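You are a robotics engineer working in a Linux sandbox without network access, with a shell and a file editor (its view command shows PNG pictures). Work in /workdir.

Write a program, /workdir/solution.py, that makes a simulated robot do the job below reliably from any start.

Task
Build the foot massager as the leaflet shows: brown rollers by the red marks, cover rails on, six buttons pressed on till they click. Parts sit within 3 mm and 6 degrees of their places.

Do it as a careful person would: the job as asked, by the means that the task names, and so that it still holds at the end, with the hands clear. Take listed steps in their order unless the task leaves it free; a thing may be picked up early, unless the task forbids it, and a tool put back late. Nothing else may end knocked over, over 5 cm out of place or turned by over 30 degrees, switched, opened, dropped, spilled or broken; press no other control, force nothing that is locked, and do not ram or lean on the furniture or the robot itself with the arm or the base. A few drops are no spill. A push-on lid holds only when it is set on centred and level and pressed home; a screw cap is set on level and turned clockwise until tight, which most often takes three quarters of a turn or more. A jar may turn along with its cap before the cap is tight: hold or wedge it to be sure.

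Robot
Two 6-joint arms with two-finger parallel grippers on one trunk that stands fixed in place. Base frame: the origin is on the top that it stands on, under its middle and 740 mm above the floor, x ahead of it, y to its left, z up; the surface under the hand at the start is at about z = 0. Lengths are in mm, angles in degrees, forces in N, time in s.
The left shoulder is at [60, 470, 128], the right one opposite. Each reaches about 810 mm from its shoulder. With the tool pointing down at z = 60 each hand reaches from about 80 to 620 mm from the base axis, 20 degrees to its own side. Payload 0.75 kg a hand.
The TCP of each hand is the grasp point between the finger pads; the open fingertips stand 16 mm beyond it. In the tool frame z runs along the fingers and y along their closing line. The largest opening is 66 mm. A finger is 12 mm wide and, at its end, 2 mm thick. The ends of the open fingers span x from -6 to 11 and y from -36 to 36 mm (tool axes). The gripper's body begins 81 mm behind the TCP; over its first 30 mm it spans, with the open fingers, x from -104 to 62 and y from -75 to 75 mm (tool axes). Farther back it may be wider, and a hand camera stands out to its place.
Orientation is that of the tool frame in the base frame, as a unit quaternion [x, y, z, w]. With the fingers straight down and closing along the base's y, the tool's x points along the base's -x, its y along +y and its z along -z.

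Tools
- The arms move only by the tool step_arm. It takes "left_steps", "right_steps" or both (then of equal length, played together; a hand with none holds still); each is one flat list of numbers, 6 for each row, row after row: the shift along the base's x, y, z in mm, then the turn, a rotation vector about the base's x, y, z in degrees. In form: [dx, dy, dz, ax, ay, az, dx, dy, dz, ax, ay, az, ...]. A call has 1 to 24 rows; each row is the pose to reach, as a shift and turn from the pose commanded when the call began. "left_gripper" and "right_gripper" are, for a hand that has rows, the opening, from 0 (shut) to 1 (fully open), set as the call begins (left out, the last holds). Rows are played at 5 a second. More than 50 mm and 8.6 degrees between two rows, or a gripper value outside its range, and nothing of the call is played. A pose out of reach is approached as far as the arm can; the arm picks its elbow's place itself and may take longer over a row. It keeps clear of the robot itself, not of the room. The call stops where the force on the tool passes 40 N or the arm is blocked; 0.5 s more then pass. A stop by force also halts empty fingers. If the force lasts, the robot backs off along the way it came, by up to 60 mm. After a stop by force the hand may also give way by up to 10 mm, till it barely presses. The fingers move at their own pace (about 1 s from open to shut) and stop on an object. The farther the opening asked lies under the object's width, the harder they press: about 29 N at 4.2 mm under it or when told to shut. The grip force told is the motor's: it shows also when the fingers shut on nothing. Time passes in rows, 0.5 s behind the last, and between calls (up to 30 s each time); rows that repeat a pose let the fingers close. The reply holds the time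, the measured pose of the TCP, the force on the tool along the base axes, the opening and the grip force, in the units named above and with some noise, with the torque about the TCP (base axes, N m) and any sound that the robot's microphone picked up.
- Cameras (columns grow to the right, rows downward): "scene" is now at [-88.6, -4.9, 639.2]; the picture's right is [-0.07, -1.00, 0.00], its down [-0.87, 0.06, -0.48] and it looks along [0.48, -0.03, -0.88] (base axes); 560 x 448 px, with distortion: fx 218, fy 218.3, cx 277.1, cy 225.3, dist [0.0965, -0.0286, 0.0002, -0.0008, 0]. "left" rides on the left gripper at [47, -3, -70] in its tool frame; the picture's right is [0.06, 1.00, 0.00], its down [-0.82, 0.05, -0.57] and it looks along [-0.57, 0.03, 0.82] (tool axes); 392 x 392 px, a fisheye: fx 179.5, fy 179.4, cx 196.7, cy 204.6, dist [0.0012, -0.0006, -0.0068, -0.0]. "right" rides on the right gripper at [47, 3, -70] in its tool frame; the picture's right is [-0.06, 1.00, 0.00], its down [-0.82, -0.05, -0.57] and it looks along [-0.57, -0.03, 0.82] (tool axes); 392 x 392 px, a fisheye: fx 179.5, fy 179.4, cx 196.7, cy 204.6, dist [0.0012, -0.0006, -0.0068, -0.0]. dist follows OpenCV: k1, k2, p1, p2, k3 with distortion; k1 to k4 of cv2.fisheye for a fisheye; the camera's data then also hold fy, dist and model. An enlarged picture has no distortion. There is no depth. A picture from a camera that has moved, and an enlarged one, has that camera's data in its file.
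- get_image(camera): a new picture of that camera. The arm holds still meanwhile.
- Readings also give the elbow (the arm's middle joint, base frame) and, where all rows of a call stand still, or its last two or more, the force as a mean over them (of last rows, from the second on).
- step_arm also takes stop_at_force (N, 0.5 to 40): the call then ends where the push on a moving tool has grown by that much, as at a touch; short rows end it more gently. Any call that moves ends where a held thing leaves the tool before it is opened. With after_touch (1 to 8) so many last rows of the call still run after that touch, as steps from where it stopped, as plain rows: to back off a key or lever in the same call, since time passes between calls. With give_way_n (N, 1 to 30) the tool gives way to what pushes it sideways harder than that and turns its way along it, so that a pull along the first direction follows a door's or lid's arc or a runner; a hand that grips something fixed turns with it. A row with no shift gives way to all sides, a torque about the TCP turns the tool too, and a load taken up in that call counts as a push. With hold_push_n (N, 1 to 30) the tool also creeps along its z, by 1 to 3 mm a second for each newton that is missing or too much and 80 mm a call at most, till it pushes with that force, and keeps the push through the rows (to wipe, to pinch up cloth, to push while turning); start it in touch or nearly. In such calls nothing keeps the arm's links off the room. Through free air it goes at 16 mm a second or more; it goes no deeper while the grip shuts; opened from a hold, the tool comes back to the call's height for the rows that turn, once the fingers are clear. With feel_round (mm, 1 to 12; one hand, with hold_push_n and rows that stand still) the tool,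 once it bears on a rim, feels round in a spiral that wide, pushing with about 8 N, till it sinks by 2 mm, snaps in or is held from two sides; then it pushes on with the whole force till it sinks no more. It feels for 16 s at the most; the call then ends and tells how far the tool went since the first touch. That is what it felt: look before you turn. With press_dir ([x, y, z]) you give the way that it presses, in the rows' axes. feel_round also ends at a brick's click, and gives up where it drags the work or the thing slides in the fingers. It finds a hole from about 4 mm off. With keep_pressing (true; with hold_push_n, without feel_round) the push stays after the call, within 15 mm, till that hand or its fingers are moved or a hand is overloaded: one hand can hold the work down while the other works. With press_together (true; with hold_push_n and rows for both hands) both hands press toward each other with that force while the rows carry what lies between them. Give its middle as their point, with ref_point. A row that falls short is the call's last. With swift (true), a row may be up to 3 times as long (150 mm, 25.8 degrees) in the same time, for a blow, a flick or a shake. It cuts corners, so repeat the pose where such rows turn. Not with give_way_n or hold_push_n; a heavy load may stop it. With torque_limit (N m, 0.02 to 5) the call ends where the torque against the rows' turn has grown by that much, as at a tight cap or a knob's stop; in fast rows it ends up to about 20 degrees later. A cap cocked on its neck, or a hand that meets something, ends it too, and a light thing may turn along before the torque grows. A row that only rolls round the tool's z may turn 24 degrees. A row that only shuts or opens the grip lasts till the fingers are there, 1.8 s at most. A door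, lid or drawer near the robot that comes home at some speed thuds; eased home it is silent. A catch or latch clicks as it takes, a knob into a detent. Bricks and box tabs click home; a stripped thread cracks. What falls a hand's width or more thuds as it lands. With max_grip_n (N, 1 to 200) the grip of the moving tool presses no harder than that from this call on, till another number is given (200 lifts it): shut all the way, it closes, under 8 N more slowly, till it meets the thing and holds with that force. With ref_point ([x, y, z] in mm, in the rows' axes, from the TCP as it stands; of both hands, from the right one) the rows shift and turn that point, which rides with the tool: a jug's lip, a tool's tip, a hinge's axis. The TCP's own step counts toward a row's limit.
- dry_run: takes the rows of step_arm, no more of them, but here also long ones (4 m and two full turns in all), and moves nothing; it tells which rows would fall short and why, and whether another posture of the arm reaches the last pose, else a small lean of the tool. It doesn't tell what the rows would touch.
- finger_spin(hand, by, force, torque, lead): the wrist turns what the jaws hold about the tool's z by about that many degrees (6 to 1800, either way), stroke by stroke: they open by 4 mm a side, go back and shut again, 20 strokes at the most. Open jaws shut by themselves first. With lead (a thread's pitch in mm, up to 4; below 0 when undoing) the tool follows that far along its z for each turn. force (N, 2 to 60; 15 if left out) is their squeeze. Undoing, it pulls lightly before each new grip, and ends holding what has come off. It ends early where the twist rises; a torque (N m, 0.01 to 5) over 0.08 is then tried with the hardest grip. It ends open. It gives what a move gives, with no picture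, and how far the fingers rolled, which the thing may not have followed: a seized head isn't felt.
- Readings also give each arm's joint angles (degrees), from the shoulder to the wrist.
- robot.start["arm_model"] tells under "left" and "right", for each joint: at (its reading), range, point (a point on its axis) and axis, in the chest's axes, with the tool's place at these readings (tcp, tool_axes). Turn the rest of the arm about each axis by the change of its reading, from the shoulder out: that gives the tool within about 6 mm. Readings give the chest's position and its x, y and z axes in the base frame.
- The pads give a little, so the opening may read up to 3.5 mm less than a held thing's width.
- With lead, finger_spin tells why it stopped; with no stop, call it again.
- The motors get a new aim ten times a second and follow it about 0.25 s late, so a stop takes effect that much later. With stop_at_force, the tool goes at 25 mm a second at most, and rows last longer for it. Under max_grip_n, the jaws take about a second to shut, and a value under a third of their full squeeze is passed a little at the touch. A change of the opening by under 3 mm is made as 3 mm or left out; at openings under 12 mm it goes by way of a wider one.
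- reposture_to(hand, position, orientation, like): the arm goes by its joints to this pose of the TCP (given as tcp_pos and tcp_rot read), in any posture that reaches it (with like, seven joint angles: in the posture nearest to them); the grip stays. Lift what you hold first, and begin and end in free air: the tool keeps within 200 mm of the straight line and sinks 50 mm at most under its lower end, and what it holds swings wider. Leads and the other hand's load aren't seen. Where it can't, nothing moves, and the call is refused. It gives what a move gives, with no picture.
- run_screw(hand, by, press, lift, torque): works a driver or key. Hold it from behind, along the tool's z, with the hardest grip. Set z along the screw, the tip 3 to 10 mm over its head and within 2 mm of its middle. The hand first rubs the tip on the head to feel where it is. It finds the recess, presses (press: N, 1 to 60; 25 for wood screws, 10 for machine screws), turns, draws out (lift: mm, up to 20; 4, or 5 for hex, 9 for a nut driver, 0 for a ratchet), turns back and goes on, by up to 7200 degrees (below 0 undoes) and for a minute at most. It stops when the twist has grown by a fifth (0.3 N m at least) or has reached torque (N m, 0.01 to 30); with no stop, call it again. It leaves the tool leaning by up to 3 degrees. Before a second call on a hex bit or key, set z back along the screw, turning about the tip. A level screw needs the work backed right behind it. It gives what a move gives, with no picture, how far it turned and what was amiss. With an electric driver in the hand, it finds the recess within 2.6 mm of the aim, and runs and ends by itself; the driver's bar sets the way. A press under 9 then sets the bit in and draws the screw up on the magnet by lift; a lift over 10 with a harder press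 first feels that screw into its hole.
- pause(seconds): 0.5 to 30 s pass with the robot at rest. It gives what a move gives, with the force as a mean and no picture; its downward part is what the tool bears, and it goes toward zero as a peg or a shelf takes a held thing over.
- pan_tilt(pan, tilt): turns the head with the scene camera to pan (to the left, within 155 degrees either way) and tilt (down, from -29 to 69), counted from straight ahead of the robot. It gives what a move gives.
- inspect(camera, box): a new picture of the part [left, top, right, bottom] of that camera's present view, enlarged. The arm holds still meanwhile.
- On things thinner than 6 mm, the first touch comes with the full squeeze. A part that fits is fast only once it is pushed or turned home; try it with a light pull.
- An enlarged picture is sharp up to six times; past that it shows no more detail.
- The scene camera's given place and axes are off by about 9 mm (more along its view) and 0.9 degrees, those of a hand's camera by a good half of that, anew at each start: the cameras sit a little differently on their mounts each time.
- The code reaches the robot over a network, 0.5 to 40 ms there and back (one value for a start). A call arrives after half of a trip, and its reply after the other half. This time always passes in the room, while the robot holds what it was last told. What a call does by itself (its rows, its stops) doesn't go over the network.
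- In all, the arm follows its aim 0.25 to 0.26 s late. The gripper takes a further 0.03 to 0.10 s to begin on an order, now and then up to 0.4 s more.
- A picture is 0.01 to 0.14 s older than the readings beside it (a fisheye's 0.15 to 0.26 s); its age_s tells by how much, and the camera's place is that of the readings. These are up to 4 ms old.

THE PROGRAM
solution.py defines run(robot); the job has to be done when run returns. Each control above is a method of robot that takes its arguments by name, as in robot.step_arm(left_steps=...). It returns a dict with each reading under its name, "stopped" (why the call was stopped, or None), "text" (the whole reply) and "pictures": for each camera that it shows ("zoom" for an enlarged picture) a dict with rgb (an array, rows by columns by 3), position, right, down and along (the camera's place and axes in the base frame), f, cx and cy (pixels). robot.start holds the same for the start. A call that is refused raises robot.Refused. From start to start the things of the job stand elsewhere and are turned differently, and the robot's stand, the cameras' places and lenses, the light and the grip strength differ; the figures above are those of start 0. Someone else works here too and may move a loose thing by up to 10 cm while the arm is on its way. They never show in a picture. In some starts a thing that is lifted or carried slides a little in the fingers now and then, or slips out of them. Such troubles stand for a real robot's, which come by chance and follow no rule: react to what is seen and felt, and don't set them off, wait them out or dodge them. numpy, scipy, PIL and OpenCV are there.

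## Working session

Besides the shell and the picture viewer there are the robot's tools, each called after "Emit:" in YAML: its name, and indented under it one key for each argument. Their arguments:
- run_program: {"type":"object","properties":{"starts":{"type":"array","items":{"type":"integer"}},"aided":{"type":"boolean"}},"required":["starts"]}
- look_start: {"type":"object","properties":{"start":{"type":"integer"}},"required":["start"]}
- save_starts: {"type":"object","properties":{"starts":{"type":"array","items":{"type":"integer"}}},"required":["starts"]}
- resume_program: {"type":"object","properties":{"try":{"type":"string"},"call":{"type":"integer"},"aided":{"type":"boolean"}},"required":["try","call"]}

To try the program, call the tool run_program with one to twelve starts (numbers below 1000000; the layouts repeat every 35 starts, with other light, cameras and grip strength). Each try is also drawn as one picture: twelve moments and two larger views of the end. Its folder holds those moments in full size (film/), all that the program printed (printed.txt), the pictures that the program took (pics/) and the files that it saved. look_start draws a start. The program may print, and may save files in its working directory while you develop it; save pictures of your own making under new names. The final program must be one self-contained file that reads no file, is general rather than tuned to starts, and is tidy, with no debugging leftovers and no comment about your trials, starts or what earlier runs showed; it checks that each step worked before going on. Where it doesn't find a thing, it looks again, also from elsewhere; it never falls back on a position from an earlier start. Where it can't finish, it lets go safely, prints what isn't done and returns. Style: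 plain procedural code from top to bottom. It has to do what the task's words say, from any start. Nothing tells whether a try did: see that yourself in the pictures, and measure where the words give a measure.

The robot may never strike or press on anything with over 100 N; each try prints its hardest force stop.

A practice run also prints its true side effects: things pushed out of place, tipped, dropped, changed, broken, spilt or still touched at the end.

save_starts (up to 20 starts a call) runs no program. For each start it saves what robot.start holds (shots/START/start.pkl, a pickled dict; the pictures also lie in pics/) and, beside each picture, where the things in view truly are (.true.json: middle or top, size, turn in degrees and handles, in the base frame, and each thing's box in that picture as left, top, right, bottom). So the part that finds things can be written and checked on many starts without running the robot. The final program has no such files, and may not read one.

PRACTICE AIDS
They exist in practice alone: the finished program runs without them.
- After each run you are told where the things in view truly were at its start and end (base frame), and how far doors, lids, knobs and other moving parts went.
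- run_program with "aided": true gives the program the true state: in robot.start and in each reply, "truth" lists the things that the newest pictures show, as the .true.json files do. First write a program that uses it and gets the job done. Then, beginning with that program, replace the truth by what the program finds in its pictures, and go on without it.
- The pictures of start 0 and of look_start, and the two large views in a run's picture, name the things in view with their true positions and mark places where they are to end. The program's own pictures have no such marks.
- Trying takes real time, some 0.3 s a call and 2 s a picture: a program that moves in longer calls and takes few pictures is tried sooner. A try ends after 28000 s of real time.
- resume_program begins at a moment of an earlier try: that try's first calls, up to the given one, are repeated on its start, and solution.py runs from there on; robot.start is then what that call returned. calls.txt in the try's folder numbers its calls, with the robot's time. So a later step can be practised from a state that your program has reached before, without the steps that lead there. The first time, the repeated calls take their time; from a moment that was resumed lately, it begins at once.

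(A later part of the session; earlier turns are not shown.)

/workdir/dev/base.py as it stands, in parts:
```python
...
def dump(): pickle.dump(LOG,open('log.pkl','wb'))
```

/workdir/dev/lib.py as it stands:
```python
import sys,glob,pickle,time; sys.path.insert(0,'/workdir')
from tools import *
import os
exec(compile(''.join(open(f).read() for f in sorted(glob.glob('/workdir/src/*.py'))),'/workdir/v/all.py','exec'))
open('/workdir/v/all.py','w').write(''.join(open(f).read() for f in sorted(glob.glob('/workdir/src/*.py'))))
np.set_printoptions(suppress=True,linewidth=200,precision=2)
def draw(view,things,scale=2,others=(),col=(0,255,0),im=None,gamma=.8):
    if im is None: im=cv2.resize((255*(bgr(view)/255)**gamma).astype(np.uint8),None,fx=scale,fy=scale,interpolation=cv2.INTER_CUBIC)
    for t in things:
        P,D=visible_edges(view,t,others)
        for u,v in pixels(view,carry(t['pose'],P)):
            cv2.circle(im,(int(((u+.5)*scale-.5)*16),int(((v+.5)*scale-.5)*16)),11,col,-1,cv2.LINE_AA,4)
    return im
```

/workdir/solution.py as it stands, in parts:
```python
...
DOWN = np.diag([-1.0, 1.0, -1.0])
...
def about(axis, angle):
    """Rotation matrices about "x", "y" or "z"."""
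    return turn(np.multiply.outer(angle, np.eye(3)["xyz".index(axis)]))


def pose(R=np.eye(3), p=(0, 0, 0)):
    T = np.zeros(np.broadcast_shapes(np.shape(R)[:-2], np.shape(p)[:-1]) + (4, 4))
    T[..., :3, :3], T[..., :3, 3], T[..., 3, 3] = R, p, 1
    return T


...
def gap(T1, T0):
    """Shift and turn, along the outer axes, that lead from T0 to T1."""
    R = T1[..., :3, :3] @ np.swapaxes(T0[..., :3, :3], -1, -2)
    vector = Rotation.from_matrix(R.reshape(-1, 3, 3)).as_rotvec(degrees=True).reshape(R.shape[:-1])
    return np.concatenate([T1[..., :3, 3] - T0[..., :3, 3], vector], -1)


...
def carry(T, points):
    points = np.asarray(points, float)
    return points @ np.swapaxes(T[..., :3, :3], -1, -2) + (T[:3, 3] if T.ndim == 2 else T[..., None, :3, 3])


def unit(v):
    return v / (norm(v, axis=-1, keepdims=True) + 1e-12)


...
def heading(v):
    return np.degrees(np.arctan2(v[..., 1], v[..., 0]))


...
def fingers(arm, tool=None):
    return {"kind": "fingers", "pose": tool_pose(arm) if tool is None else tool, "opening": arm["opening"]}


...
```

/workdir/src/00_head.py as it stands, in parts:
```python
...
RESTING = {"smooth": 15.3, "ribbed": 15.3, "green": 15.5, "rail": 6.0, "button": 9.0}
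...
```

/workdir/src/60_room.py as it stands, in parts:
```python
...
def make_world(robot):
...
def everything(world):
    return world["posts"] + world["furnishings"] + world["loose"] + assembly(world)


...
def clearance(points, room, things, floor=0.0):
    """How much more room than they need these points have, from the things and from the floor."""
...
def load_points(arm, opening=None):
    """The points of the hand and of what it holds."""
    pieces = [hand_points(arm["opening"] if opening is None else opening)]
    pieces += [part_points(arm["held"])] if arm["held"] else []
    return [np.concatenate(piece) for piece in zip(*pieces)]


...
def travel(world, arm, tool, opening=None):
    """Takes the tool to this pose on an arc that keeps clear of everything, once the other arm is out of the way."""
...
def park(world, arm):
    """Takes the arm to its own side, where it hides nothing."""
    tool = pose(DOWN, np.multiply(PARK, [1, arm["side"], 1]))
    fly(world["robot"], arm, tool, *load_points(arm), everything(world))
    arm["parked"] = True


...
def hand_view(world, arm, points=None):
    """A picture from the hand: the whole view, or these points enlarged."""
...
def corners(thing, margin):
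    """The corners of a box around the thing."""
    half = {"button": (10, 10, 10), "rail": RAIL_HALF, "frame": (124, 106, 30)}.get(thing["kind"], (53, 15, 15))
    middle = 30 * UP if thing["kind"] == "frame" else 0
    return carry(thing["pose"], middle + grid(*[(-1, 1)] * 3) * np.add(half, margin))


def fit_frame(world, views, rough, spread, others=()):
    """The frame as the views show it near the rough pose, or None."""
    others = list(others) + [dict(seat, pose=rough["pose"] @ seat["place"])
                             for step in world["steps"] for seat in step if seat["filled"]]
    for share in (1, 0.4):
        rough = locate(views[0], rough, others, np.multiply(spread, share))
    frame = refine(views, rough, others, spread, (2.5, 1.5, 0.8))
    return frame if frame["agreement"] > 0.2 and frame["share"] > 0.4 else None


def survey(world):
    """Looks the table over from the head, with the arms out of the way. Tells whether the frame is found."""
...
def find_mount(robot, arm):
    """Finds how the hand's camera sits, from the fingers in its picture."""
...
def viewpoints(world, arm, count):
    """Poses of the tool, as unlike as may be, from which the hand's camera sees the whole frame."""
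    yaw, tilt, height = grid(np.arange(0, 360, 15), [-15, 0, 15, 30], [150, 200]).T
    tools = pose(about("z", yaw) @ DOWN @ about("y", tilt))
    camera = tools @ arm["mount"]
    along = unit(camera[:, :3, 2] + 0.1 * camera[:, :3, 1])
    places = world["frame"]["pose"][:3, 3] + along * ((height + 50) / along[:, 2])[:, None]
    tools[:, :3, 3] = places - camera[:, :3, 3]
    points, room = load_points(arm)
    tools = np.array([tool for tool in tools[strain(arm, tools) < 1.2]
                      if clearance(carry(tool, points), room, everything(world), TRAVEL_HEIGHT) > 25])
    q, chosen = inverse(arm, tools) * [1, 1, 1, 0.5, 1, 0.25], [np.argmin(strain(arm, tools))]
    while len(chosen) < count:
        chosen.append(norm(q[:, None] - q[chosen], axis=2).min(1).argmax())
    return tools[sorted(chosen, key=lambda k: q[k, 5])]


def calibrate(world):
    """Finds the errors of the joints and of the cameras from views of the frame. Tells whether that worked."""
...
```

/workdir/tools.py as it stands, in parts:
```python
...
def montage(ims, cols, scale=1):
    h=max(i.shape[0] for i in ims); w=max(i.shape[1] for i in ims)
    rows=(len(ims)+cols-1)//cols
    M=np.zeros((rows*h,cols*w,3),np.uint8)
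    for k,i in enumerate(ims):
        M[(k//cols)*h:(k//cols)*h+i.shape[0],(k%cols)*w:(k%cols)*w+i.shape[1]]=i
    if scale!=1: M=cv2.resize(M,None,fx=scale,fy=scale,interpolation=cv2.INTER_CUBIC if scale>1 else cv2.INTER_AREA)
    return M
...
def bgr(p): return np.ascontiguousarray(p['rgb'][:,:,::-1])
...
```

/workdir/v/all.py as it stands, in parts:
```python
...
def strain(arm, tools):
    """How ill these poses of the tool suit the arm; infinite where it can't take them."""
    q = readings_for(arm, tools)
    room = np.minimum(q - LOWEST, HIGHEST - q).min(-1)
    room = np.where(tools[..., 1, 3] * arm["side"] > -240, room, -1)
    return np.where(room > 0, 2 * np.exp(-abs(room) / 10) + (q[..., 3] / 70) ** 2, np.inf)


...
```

View /workdir/v/a.png

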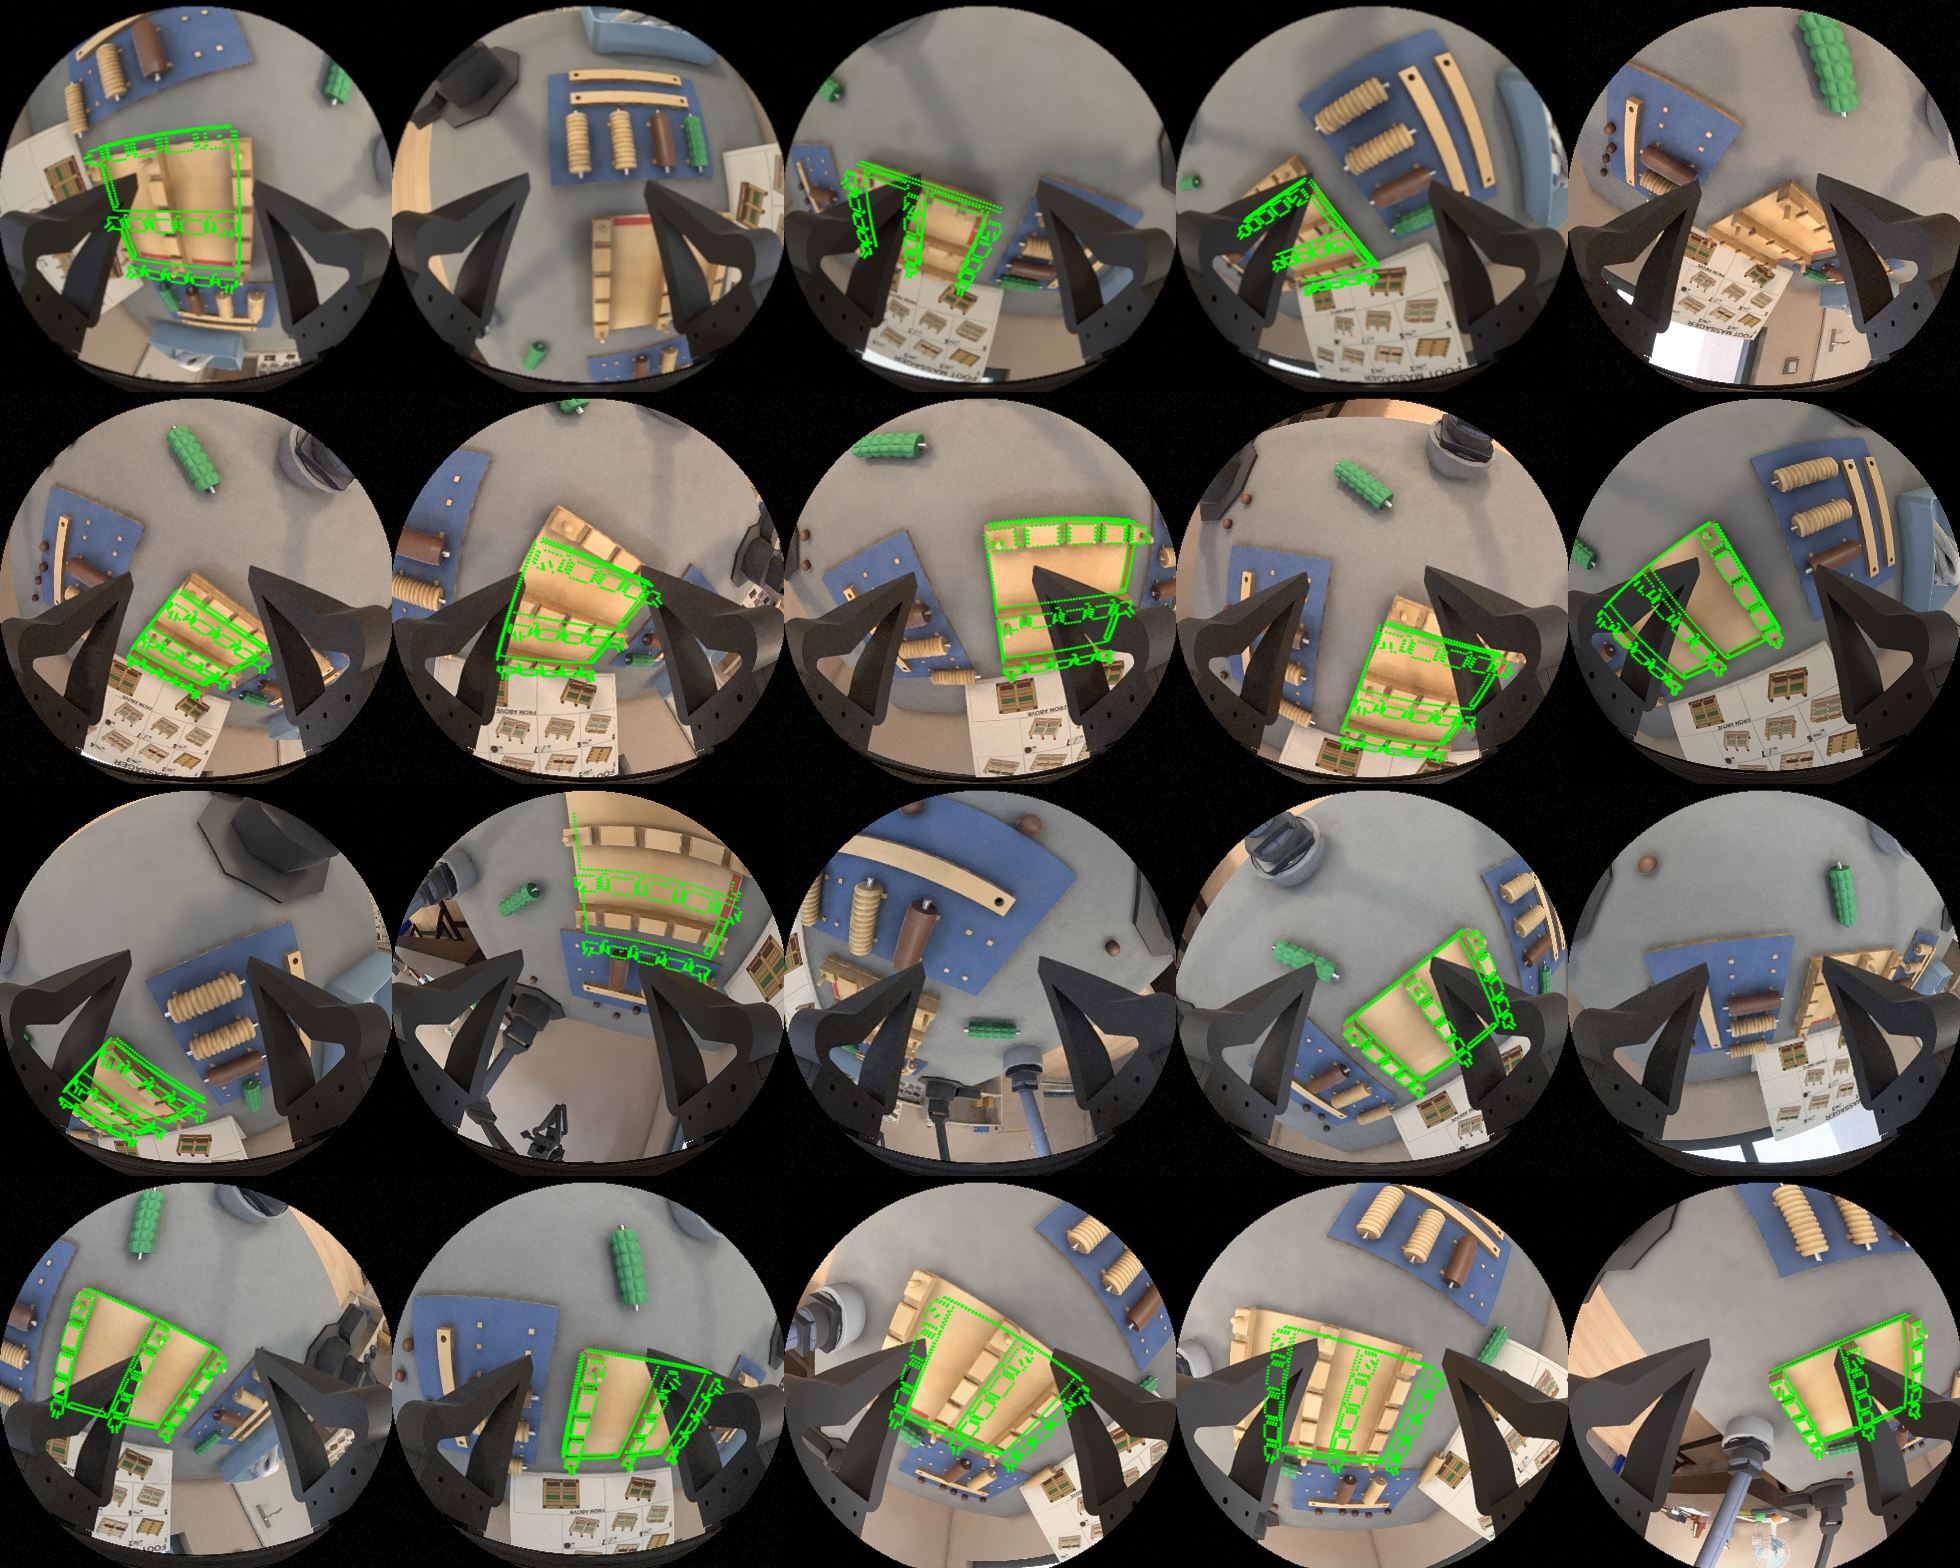

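```bash
cd /workdir && sed -i 's/along = unit(camera\[:, :3, 2\] + 0.1 \* camera\[:, :3, 1\])/along = unit(camera[:, :3, 2] - 0.35 * camera[:, :3, 1])/; s/frame\["agreement"\] > 0.2 and frame\["share"\] > 0.4/frame["agreement"] > 0.3 and frame["share"] > 0.45/' src/60_room.py
cat > dev/e9.py <<'E'
import pickle
def run(robot):
    np.set_printoptions(suppress=True,linewidth=200,precision=2)
    world=make_world(robot); OUT=[]
    for a in world['arms']: find_mount(robot,a)
    print(survey(world),world['frame']['pose'][:3,3]); print(calibrate(world),world['frame']['pose'][:3,3],heading(world['frame']['pose'][:3,0]))
    for a in world['arms']: print(a['offsets'],gap(a['mount'],a['told mount']))
    a=world['arms'][1]
    todo=[]
    for kind in RESTING:
        ps=sorted([p for p in world['loose'] if p['kind']==kind and p['pose'][1,3]<0],key=lambda p:-p['pose'][0,3])
        todo+=ps[:4] if kind=='button' else ps[-1:]
    for p in todo:
        V=[]; d={'button':140,'rail':190}.get(p['kind'],160)
        for yaw,tilt in ((0,10),(60,-25),(120,0),(180,-25),(240,0),(300,-25),(30,-40),(270,-40),(90,-40)):
            T=pose(about('z',yaw)@DOWN@about('y',tilt)); C=T@a['mount']; al=unit(C[:3,2]-.2*C[:3,1])
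            T[:3,3]=p['pose'][:3,3]-d*al-C[:3,3]; pts,room=load_points(a)
            if not np.isfinite(strain(a,T)) or clearance(carry(T,pts),room,everything(world),35)<5: continue
            travel(world,a,T); v=hand_view(world,a,corners(p,8)); v.pop('image'); V.append((v,fingers(a)))
        OUT.append((p,V)); print(p['kind'],p['pose'][:3,3],len(V))
    park(world,a)
    pickle.dump((OUT,{k:v for k,v in world.items() if k not in('robot','scene')}),open('log.pkl','wb'))
E
cat src/*.py dev/e9.py > solution.py
```

```text
(no output)
```

Emit:
run_program:
  starts: [5,26]

```text
start 5: the program ran to its end; ended at 471 s after 226 calls; force stops 0; side effects: none; picture: runs/016_start5/film.png
truly, at the start (base frame, mm): roller frame middle [355.0, 27.0, 29.0], turned 93.0 degrees; smooth foot roller middle [365.0, 281.0, 23.0], turned -91.0 degrees; ribbed foot roller middle [233.0, 283.0, 23.0], turned -91.0 degrees; knobbed foot roller middle [464.0, 290.0, 23.0], turned -5.0 degrees; ribbed foot roller middle [299.0, 282.0, 23.0], turned -91.0 degrees; smooth foot roller middle [323.0, -200.0, 23.0], turned -90.0 degrees; ribbed foot roller middle [487.0, -210.0, 23.0], turned -91.0 degrees; knobbed foot roller middle [143.0, -78.0, 16.0], turned 27.0 degrees; ribbed foot roller middle [389.0, -200.0, 23.0], turned -90.0 degrees; cover rail middle [332.0, 362.0, 14.0], turned -91.0 degrees; cover rail middle [333.0, 413.0, 14.0], turned -91.0 degrees; cover rail middle [355.0, -281.0, 14.0], turned -90.0 degrees; wooden button middle [101.0, -320.0, 9.0], turned -135.0 degrees; wooden button middle [279.0, -362.0, 12.0], turned -29.0 degrees; wooden button middle [336.0, -397.0, 10.0], turned 167.0 degrees; wooden button middle [380.0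, -333.0, 17.0], turned -90.0 degrees
truly, at the end (base frame, mm): roller frame middle [355.0, 27.0, 29.0], turned 93.0 degrees; smooth foot roller middle [365.0, 281.0, 23.0], turned -91.0 degrees; ribbed foot roller middle [233.0, 283.0, 23.0], turned -91.0 degrees; knobbed foot roller middle [464.0, 290.0, 23.0], turned -5.0 degrees; ribbed foot roller middle [299.0, 282.0, 23.0], turned -91.0 degrees; smooth foot roller middle [323.0, -200.0, 23.0], turned -90.0 degrees; ribbed foot roller middle [487.0, -210.0, 23.0], turned -91.0 degrees; knobbed foot roller middle [143.0, -78.0, 16.0], turned 27.0 degrees; ribbed foot roller middle [389.0, -200.0, 23.0], turned -90.0 degrees; cover rail middle [332.0, 362.0, 14.0], turned -91.0 degrees; cover rail middle [333.0, 413.0, 14.0], turned -91.0 degrees; cover rail middle [355.0, -281.0, 14.0], turned -90.0 degrees; wooden button middle [101.0, -320.0, 9.0], turned -135.0 degrees; wooden button middle [279.0, -362.0, 12.0], turned -29.0 degrees; wooden button middle [336.0, -397.0, 10.0], turned 167.0 degrees; wooden button middle [380.0, -333.0, 17.0], turned -90.0 degrees
True [359.93  29.56  -0.15]
True [351.59  29.26   0.01] 92.8812716969504
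[-0.43  0.25  0.13  2.06  1.3   2.  ] [-0.4   5.15 -3.42  0.37 -0.44 -0.45]
[ 0.79  0.01 -0.01 -0.96 -0.4   1.5 ] [ 2.97  0.04 -3.61 -0.07 -0.   -0.06]
smooth [ 325.  -202.5   20.3] 9
ribbed [ 392.5 -202.5   20.3] 8
green [140.  -75.   20.5] 8
rail [ 352.5 -280.    11. ] 8
button [ 487.5 -380.    14. ] 5
button [ 427.5 -332.5   14. ] 6
button [ 377.5 -332.5   14. ] 6
button [ 327.5 -392.5   14. ] 5

start 26: the program ran to its end; ended at 457 s after 219 calls; force stops 0; side effects: none; picture: runs/016_start26/film.png
truly, at the start (base frame, mm): roller frame middle [238.0, 25.0, 29.0], turned -105.0 degrees; smooth foot roller middle [389.0, 260.0, 23.0], turned -90.0 degrees; ribbed foot roller middle [225.0, 274.0, 23.0], turned -3.0 degrees; knobbed foot roller middle [628.0, 341.0, 16.0], turned 98.0 degrees; ribbed foot roller middle [323.0, 260.0, 23.0], turned -90.0 degrees; smooth foot roller middle [323.0, -200.0, 23.0], turned -90.0 degrees; ribbed foot roller middle [455.0, -200.0, 23.0], turned -90.0 degrees; knobbed foot roller middle [257.0, -200.0, 23.0], turned -90.0 degrees; ribbed foot roller middle [389.0, -200.0, 23.0], turned -90.0 degrees; cover rail middle [355.0, 341.0, 14.0], turned -90.0 degrees; cover rail middle [355.0, 392.0, 14.0], turned -90.0 degrees; cover rail middle [355.0, -281.0, 14.0], turned -90.0 degrees; wooden button middle [158.0, -363.0, 9.0], turned -54.0 degrees; wooden button middle [250.0, -326.0, 17.0], turned 139.0 degrees; wooden button middle [322.0, -326.0, 17.0], turned 49.0 degrees; wooden button middle [374.0, -380.0, 9.0], turned 46.0 degrees
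truly, at the end (base frame, mm): roller frame middle [238.0, 25.0, 29.0], turned -105.0 degrees; smooth foot roller middle [389.0, 260.0, 23.0], turned -90.0 degrees; ribbed foot roller middle [225.0, 274.0, 23.0], turned -3.0 degrees; knobbed foot roller middle [628.0, 341.0, 16.0], turned 98.0 degrees; ribbed foot roller middle [323.0, 260.0, 23.0], turned -90.0 degrees; smooth foot roller middle [323.0, -200.0, 23.0], turned -90.0 degrees; ribbed foot roller middle [455.0, -200.0, 23.0], turned -90.0 degrees; knobbed foot roller middle [257.0, -200.0, 23.0], turned -90.0 degrees; ribbed foot roller middle [389.0, -200.0, 23.0], turned -90.0 degrees; cover rail middle [355.0, 341.0, 14.0], turned -90.0 degrees; cover rail middle [355.0, 392.0, 14.0], turned -90.0 degrees; cover rail middle [355.0, -281.0, 14.0], turned -90.0 degrees; wooden button middle [158.0, -363.0, 9.0], turned -54.0 degrees; wooden button middle [250.0, -326.0, 17.0], turned 139.0 degrees; wooden button middle [322.0, -326.0, 17.0], turned 49.0 degrees; wooden button middle [374.0, -380.0, 9.0], turned 46.0 degrees
True [250.41  32.22  -4.47]
True [241.07  24.54  -0.12] -105.52196659545723
[-1.61  0.43  0.12  3.33 -1.89 -1.24] [-2.89 -3.23  4.96  0.02 -0.57  0.09]
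[-1.47 -0.24  0.36  2.81  0.2  -2.11] [ 5.4   4.34 -2.41  0.41  0.15  0.57]
smooth [ 330.  -205.    20.3] 8
ribbed [ 397.5 -205.    20.3] 8
green [ 262.5 -205.    20.5] 8
rail [ 355.  -282.5   11. ] 8
button [ 522.5 -332.5   14. ] 5
button [ 430.  -377.5   14. ] 5
button [ 367.5 -377.5   14. ] 6
button [ 322.5 -327.5   14. ] 6
```

```bash
cd /workdir && python3 -c "
import sys; sys.path.insert(0,'dev')
from lib import *
O,W=pickle.load(open('runs/016_start5/log.pkl','rb')); O2,W=pickle.load(open('runs/016_start26/log.pkl','rb'))
ims=[]
for p,V in O[4:]+O2[4:7]:
    row=[(255*(bgr(v)/255)**.7).astype(np.uint8) for v,f in V][:6]
    row=[cv2.resize(r,None,fx=260/r.shape[1],fy=260/r.shape[1],interpolation=cv2.INTER_AREA)[:260] for r in row]; ims+=row+[row[0]*0]*(6-len(row))
print([(v['rgb'].shape,round(v['f'])) for v,f in O[4][1]],[(v['rgb'].shape,round(v['f'])) for v,f in O[0][1]])
cv2.imwrite('v/a.png',montage(ims,6))
"
```

```text
[((392, 392, 3), 993), ((392, 392, 3), 754), ((392, 392, 3), 801), ((392, 392, 3), 753), ((392, 392, 3), 786)] [((392, 392, 3), 384), ((392, 392, 3), 403), ((392, 392, 3), 385), ((392, 392, 3), 363), ((392, 392, 3), 380), ((392, 392, 3), 394), ((392, 392, 3), 388), ((392, 392, 3), 504), ((392, 392, 3), 497)]
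```

View /workdir/v/a.png

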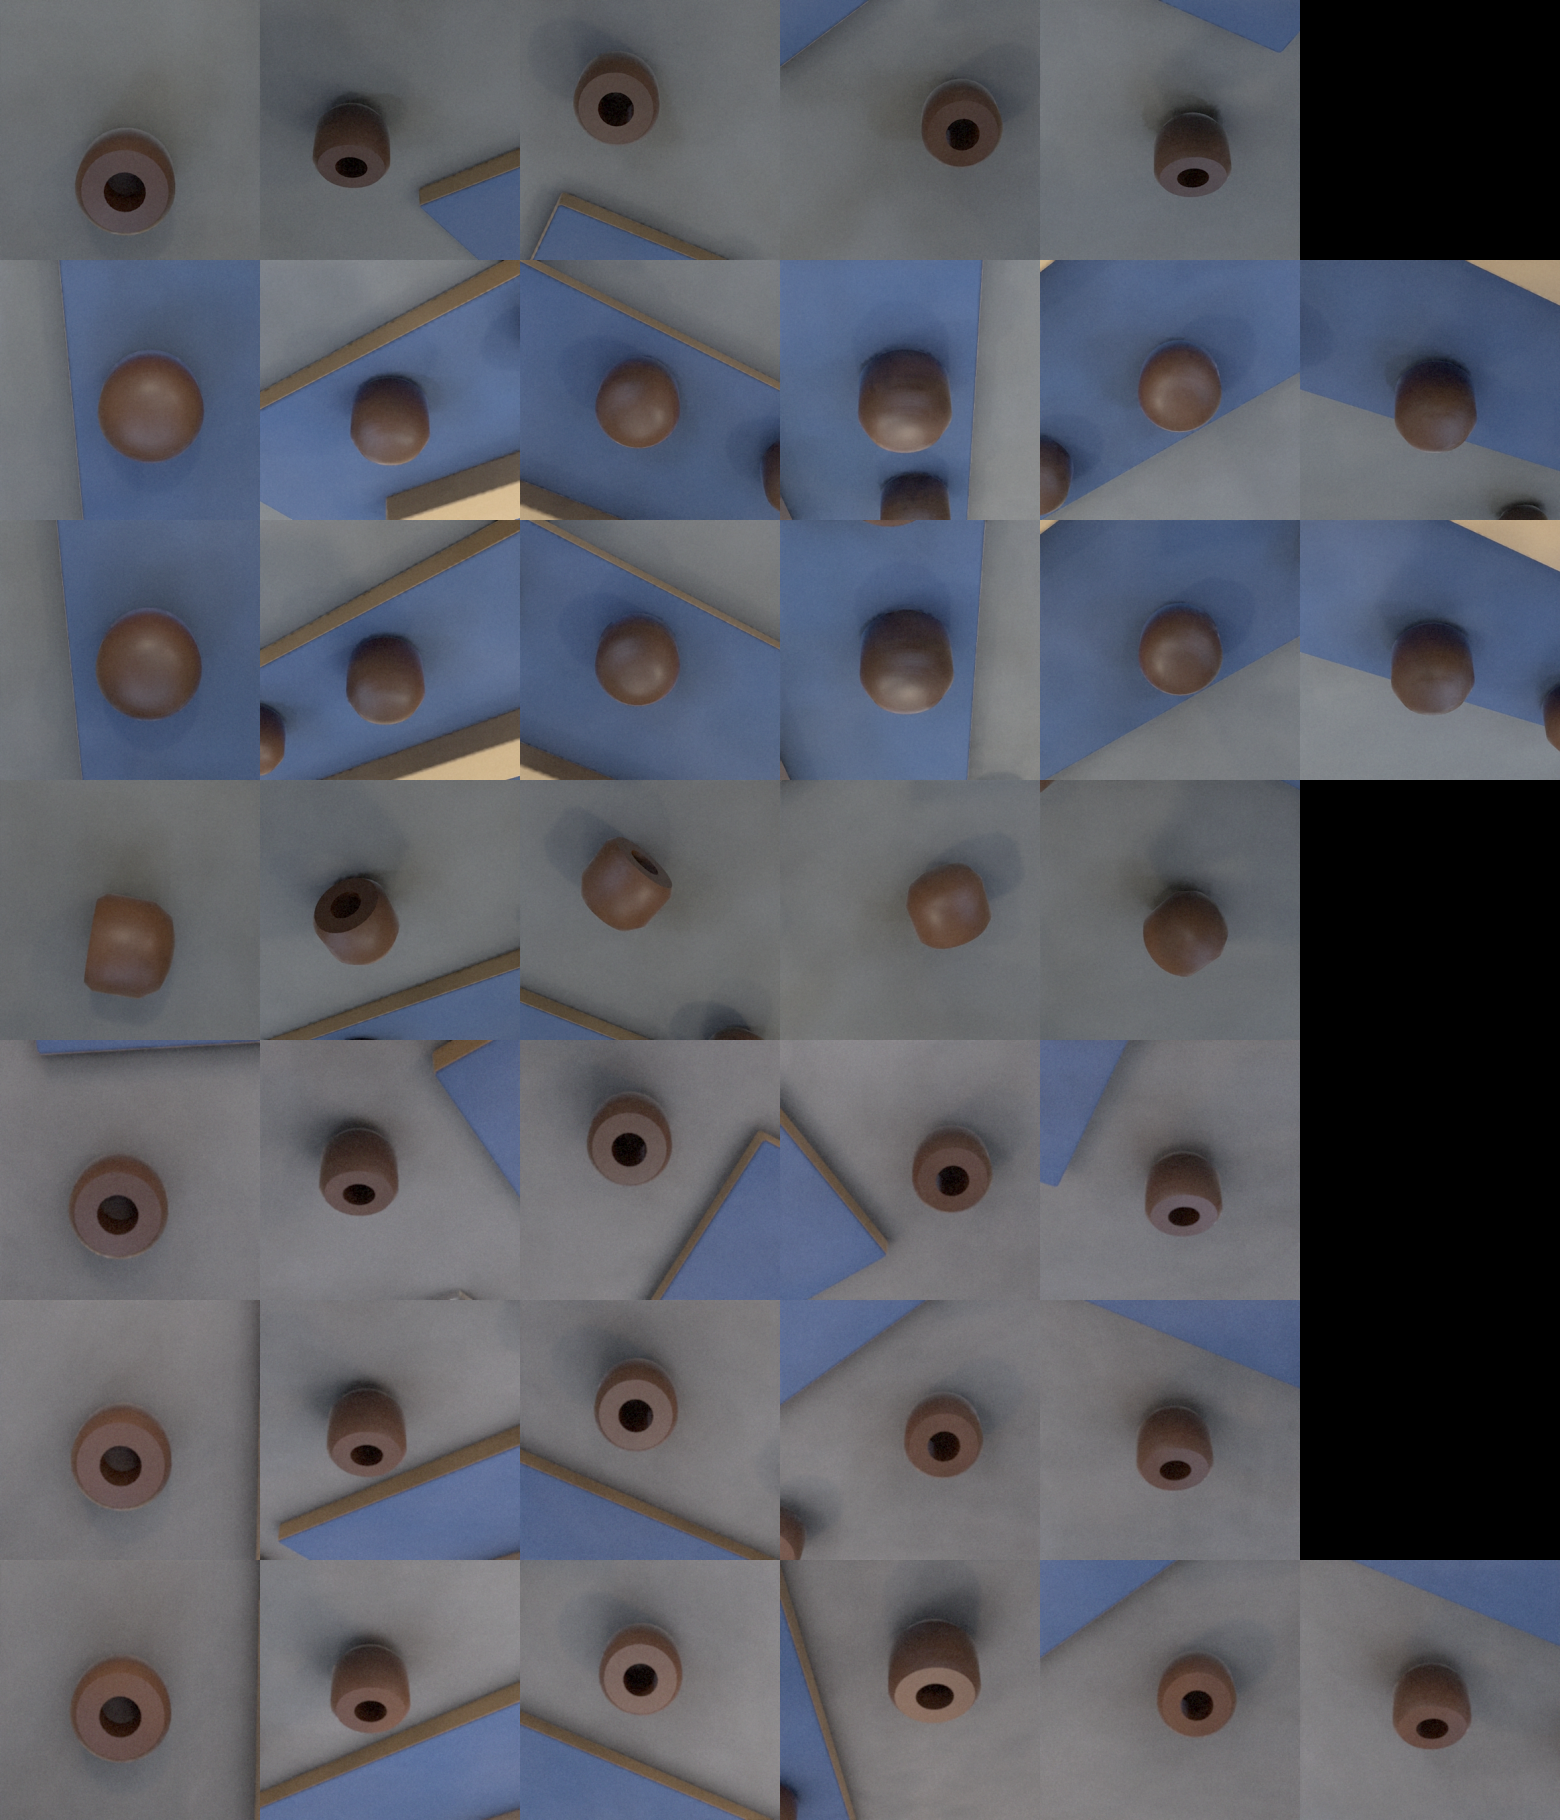

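```bash
cd /workdir && python3 -c "
import sys; sys.path.insert(0,'dev')
from lib import *
O,W=pickle.load(open('runs/016_start5/log.pkl','rb'))
g=lambda v,k=2:cv2.resize((255*(bgr(v)/255)**.7).astype(np.uint8),None,fx=k,fy=k,interpolation=cv2.INTER_CUBIC)
b=g(O[7][1][0][0],4)[620:1240,450:1100]
ims=[b]+[g(O[k][1][j][0])[80:700,70:720] for k,j in((0,0),(1,0),(2,2),(2,4),(3,0))]
cv2.imwrite('v/a.png',montage(ims,3))
"
```

```text
(no output)
```

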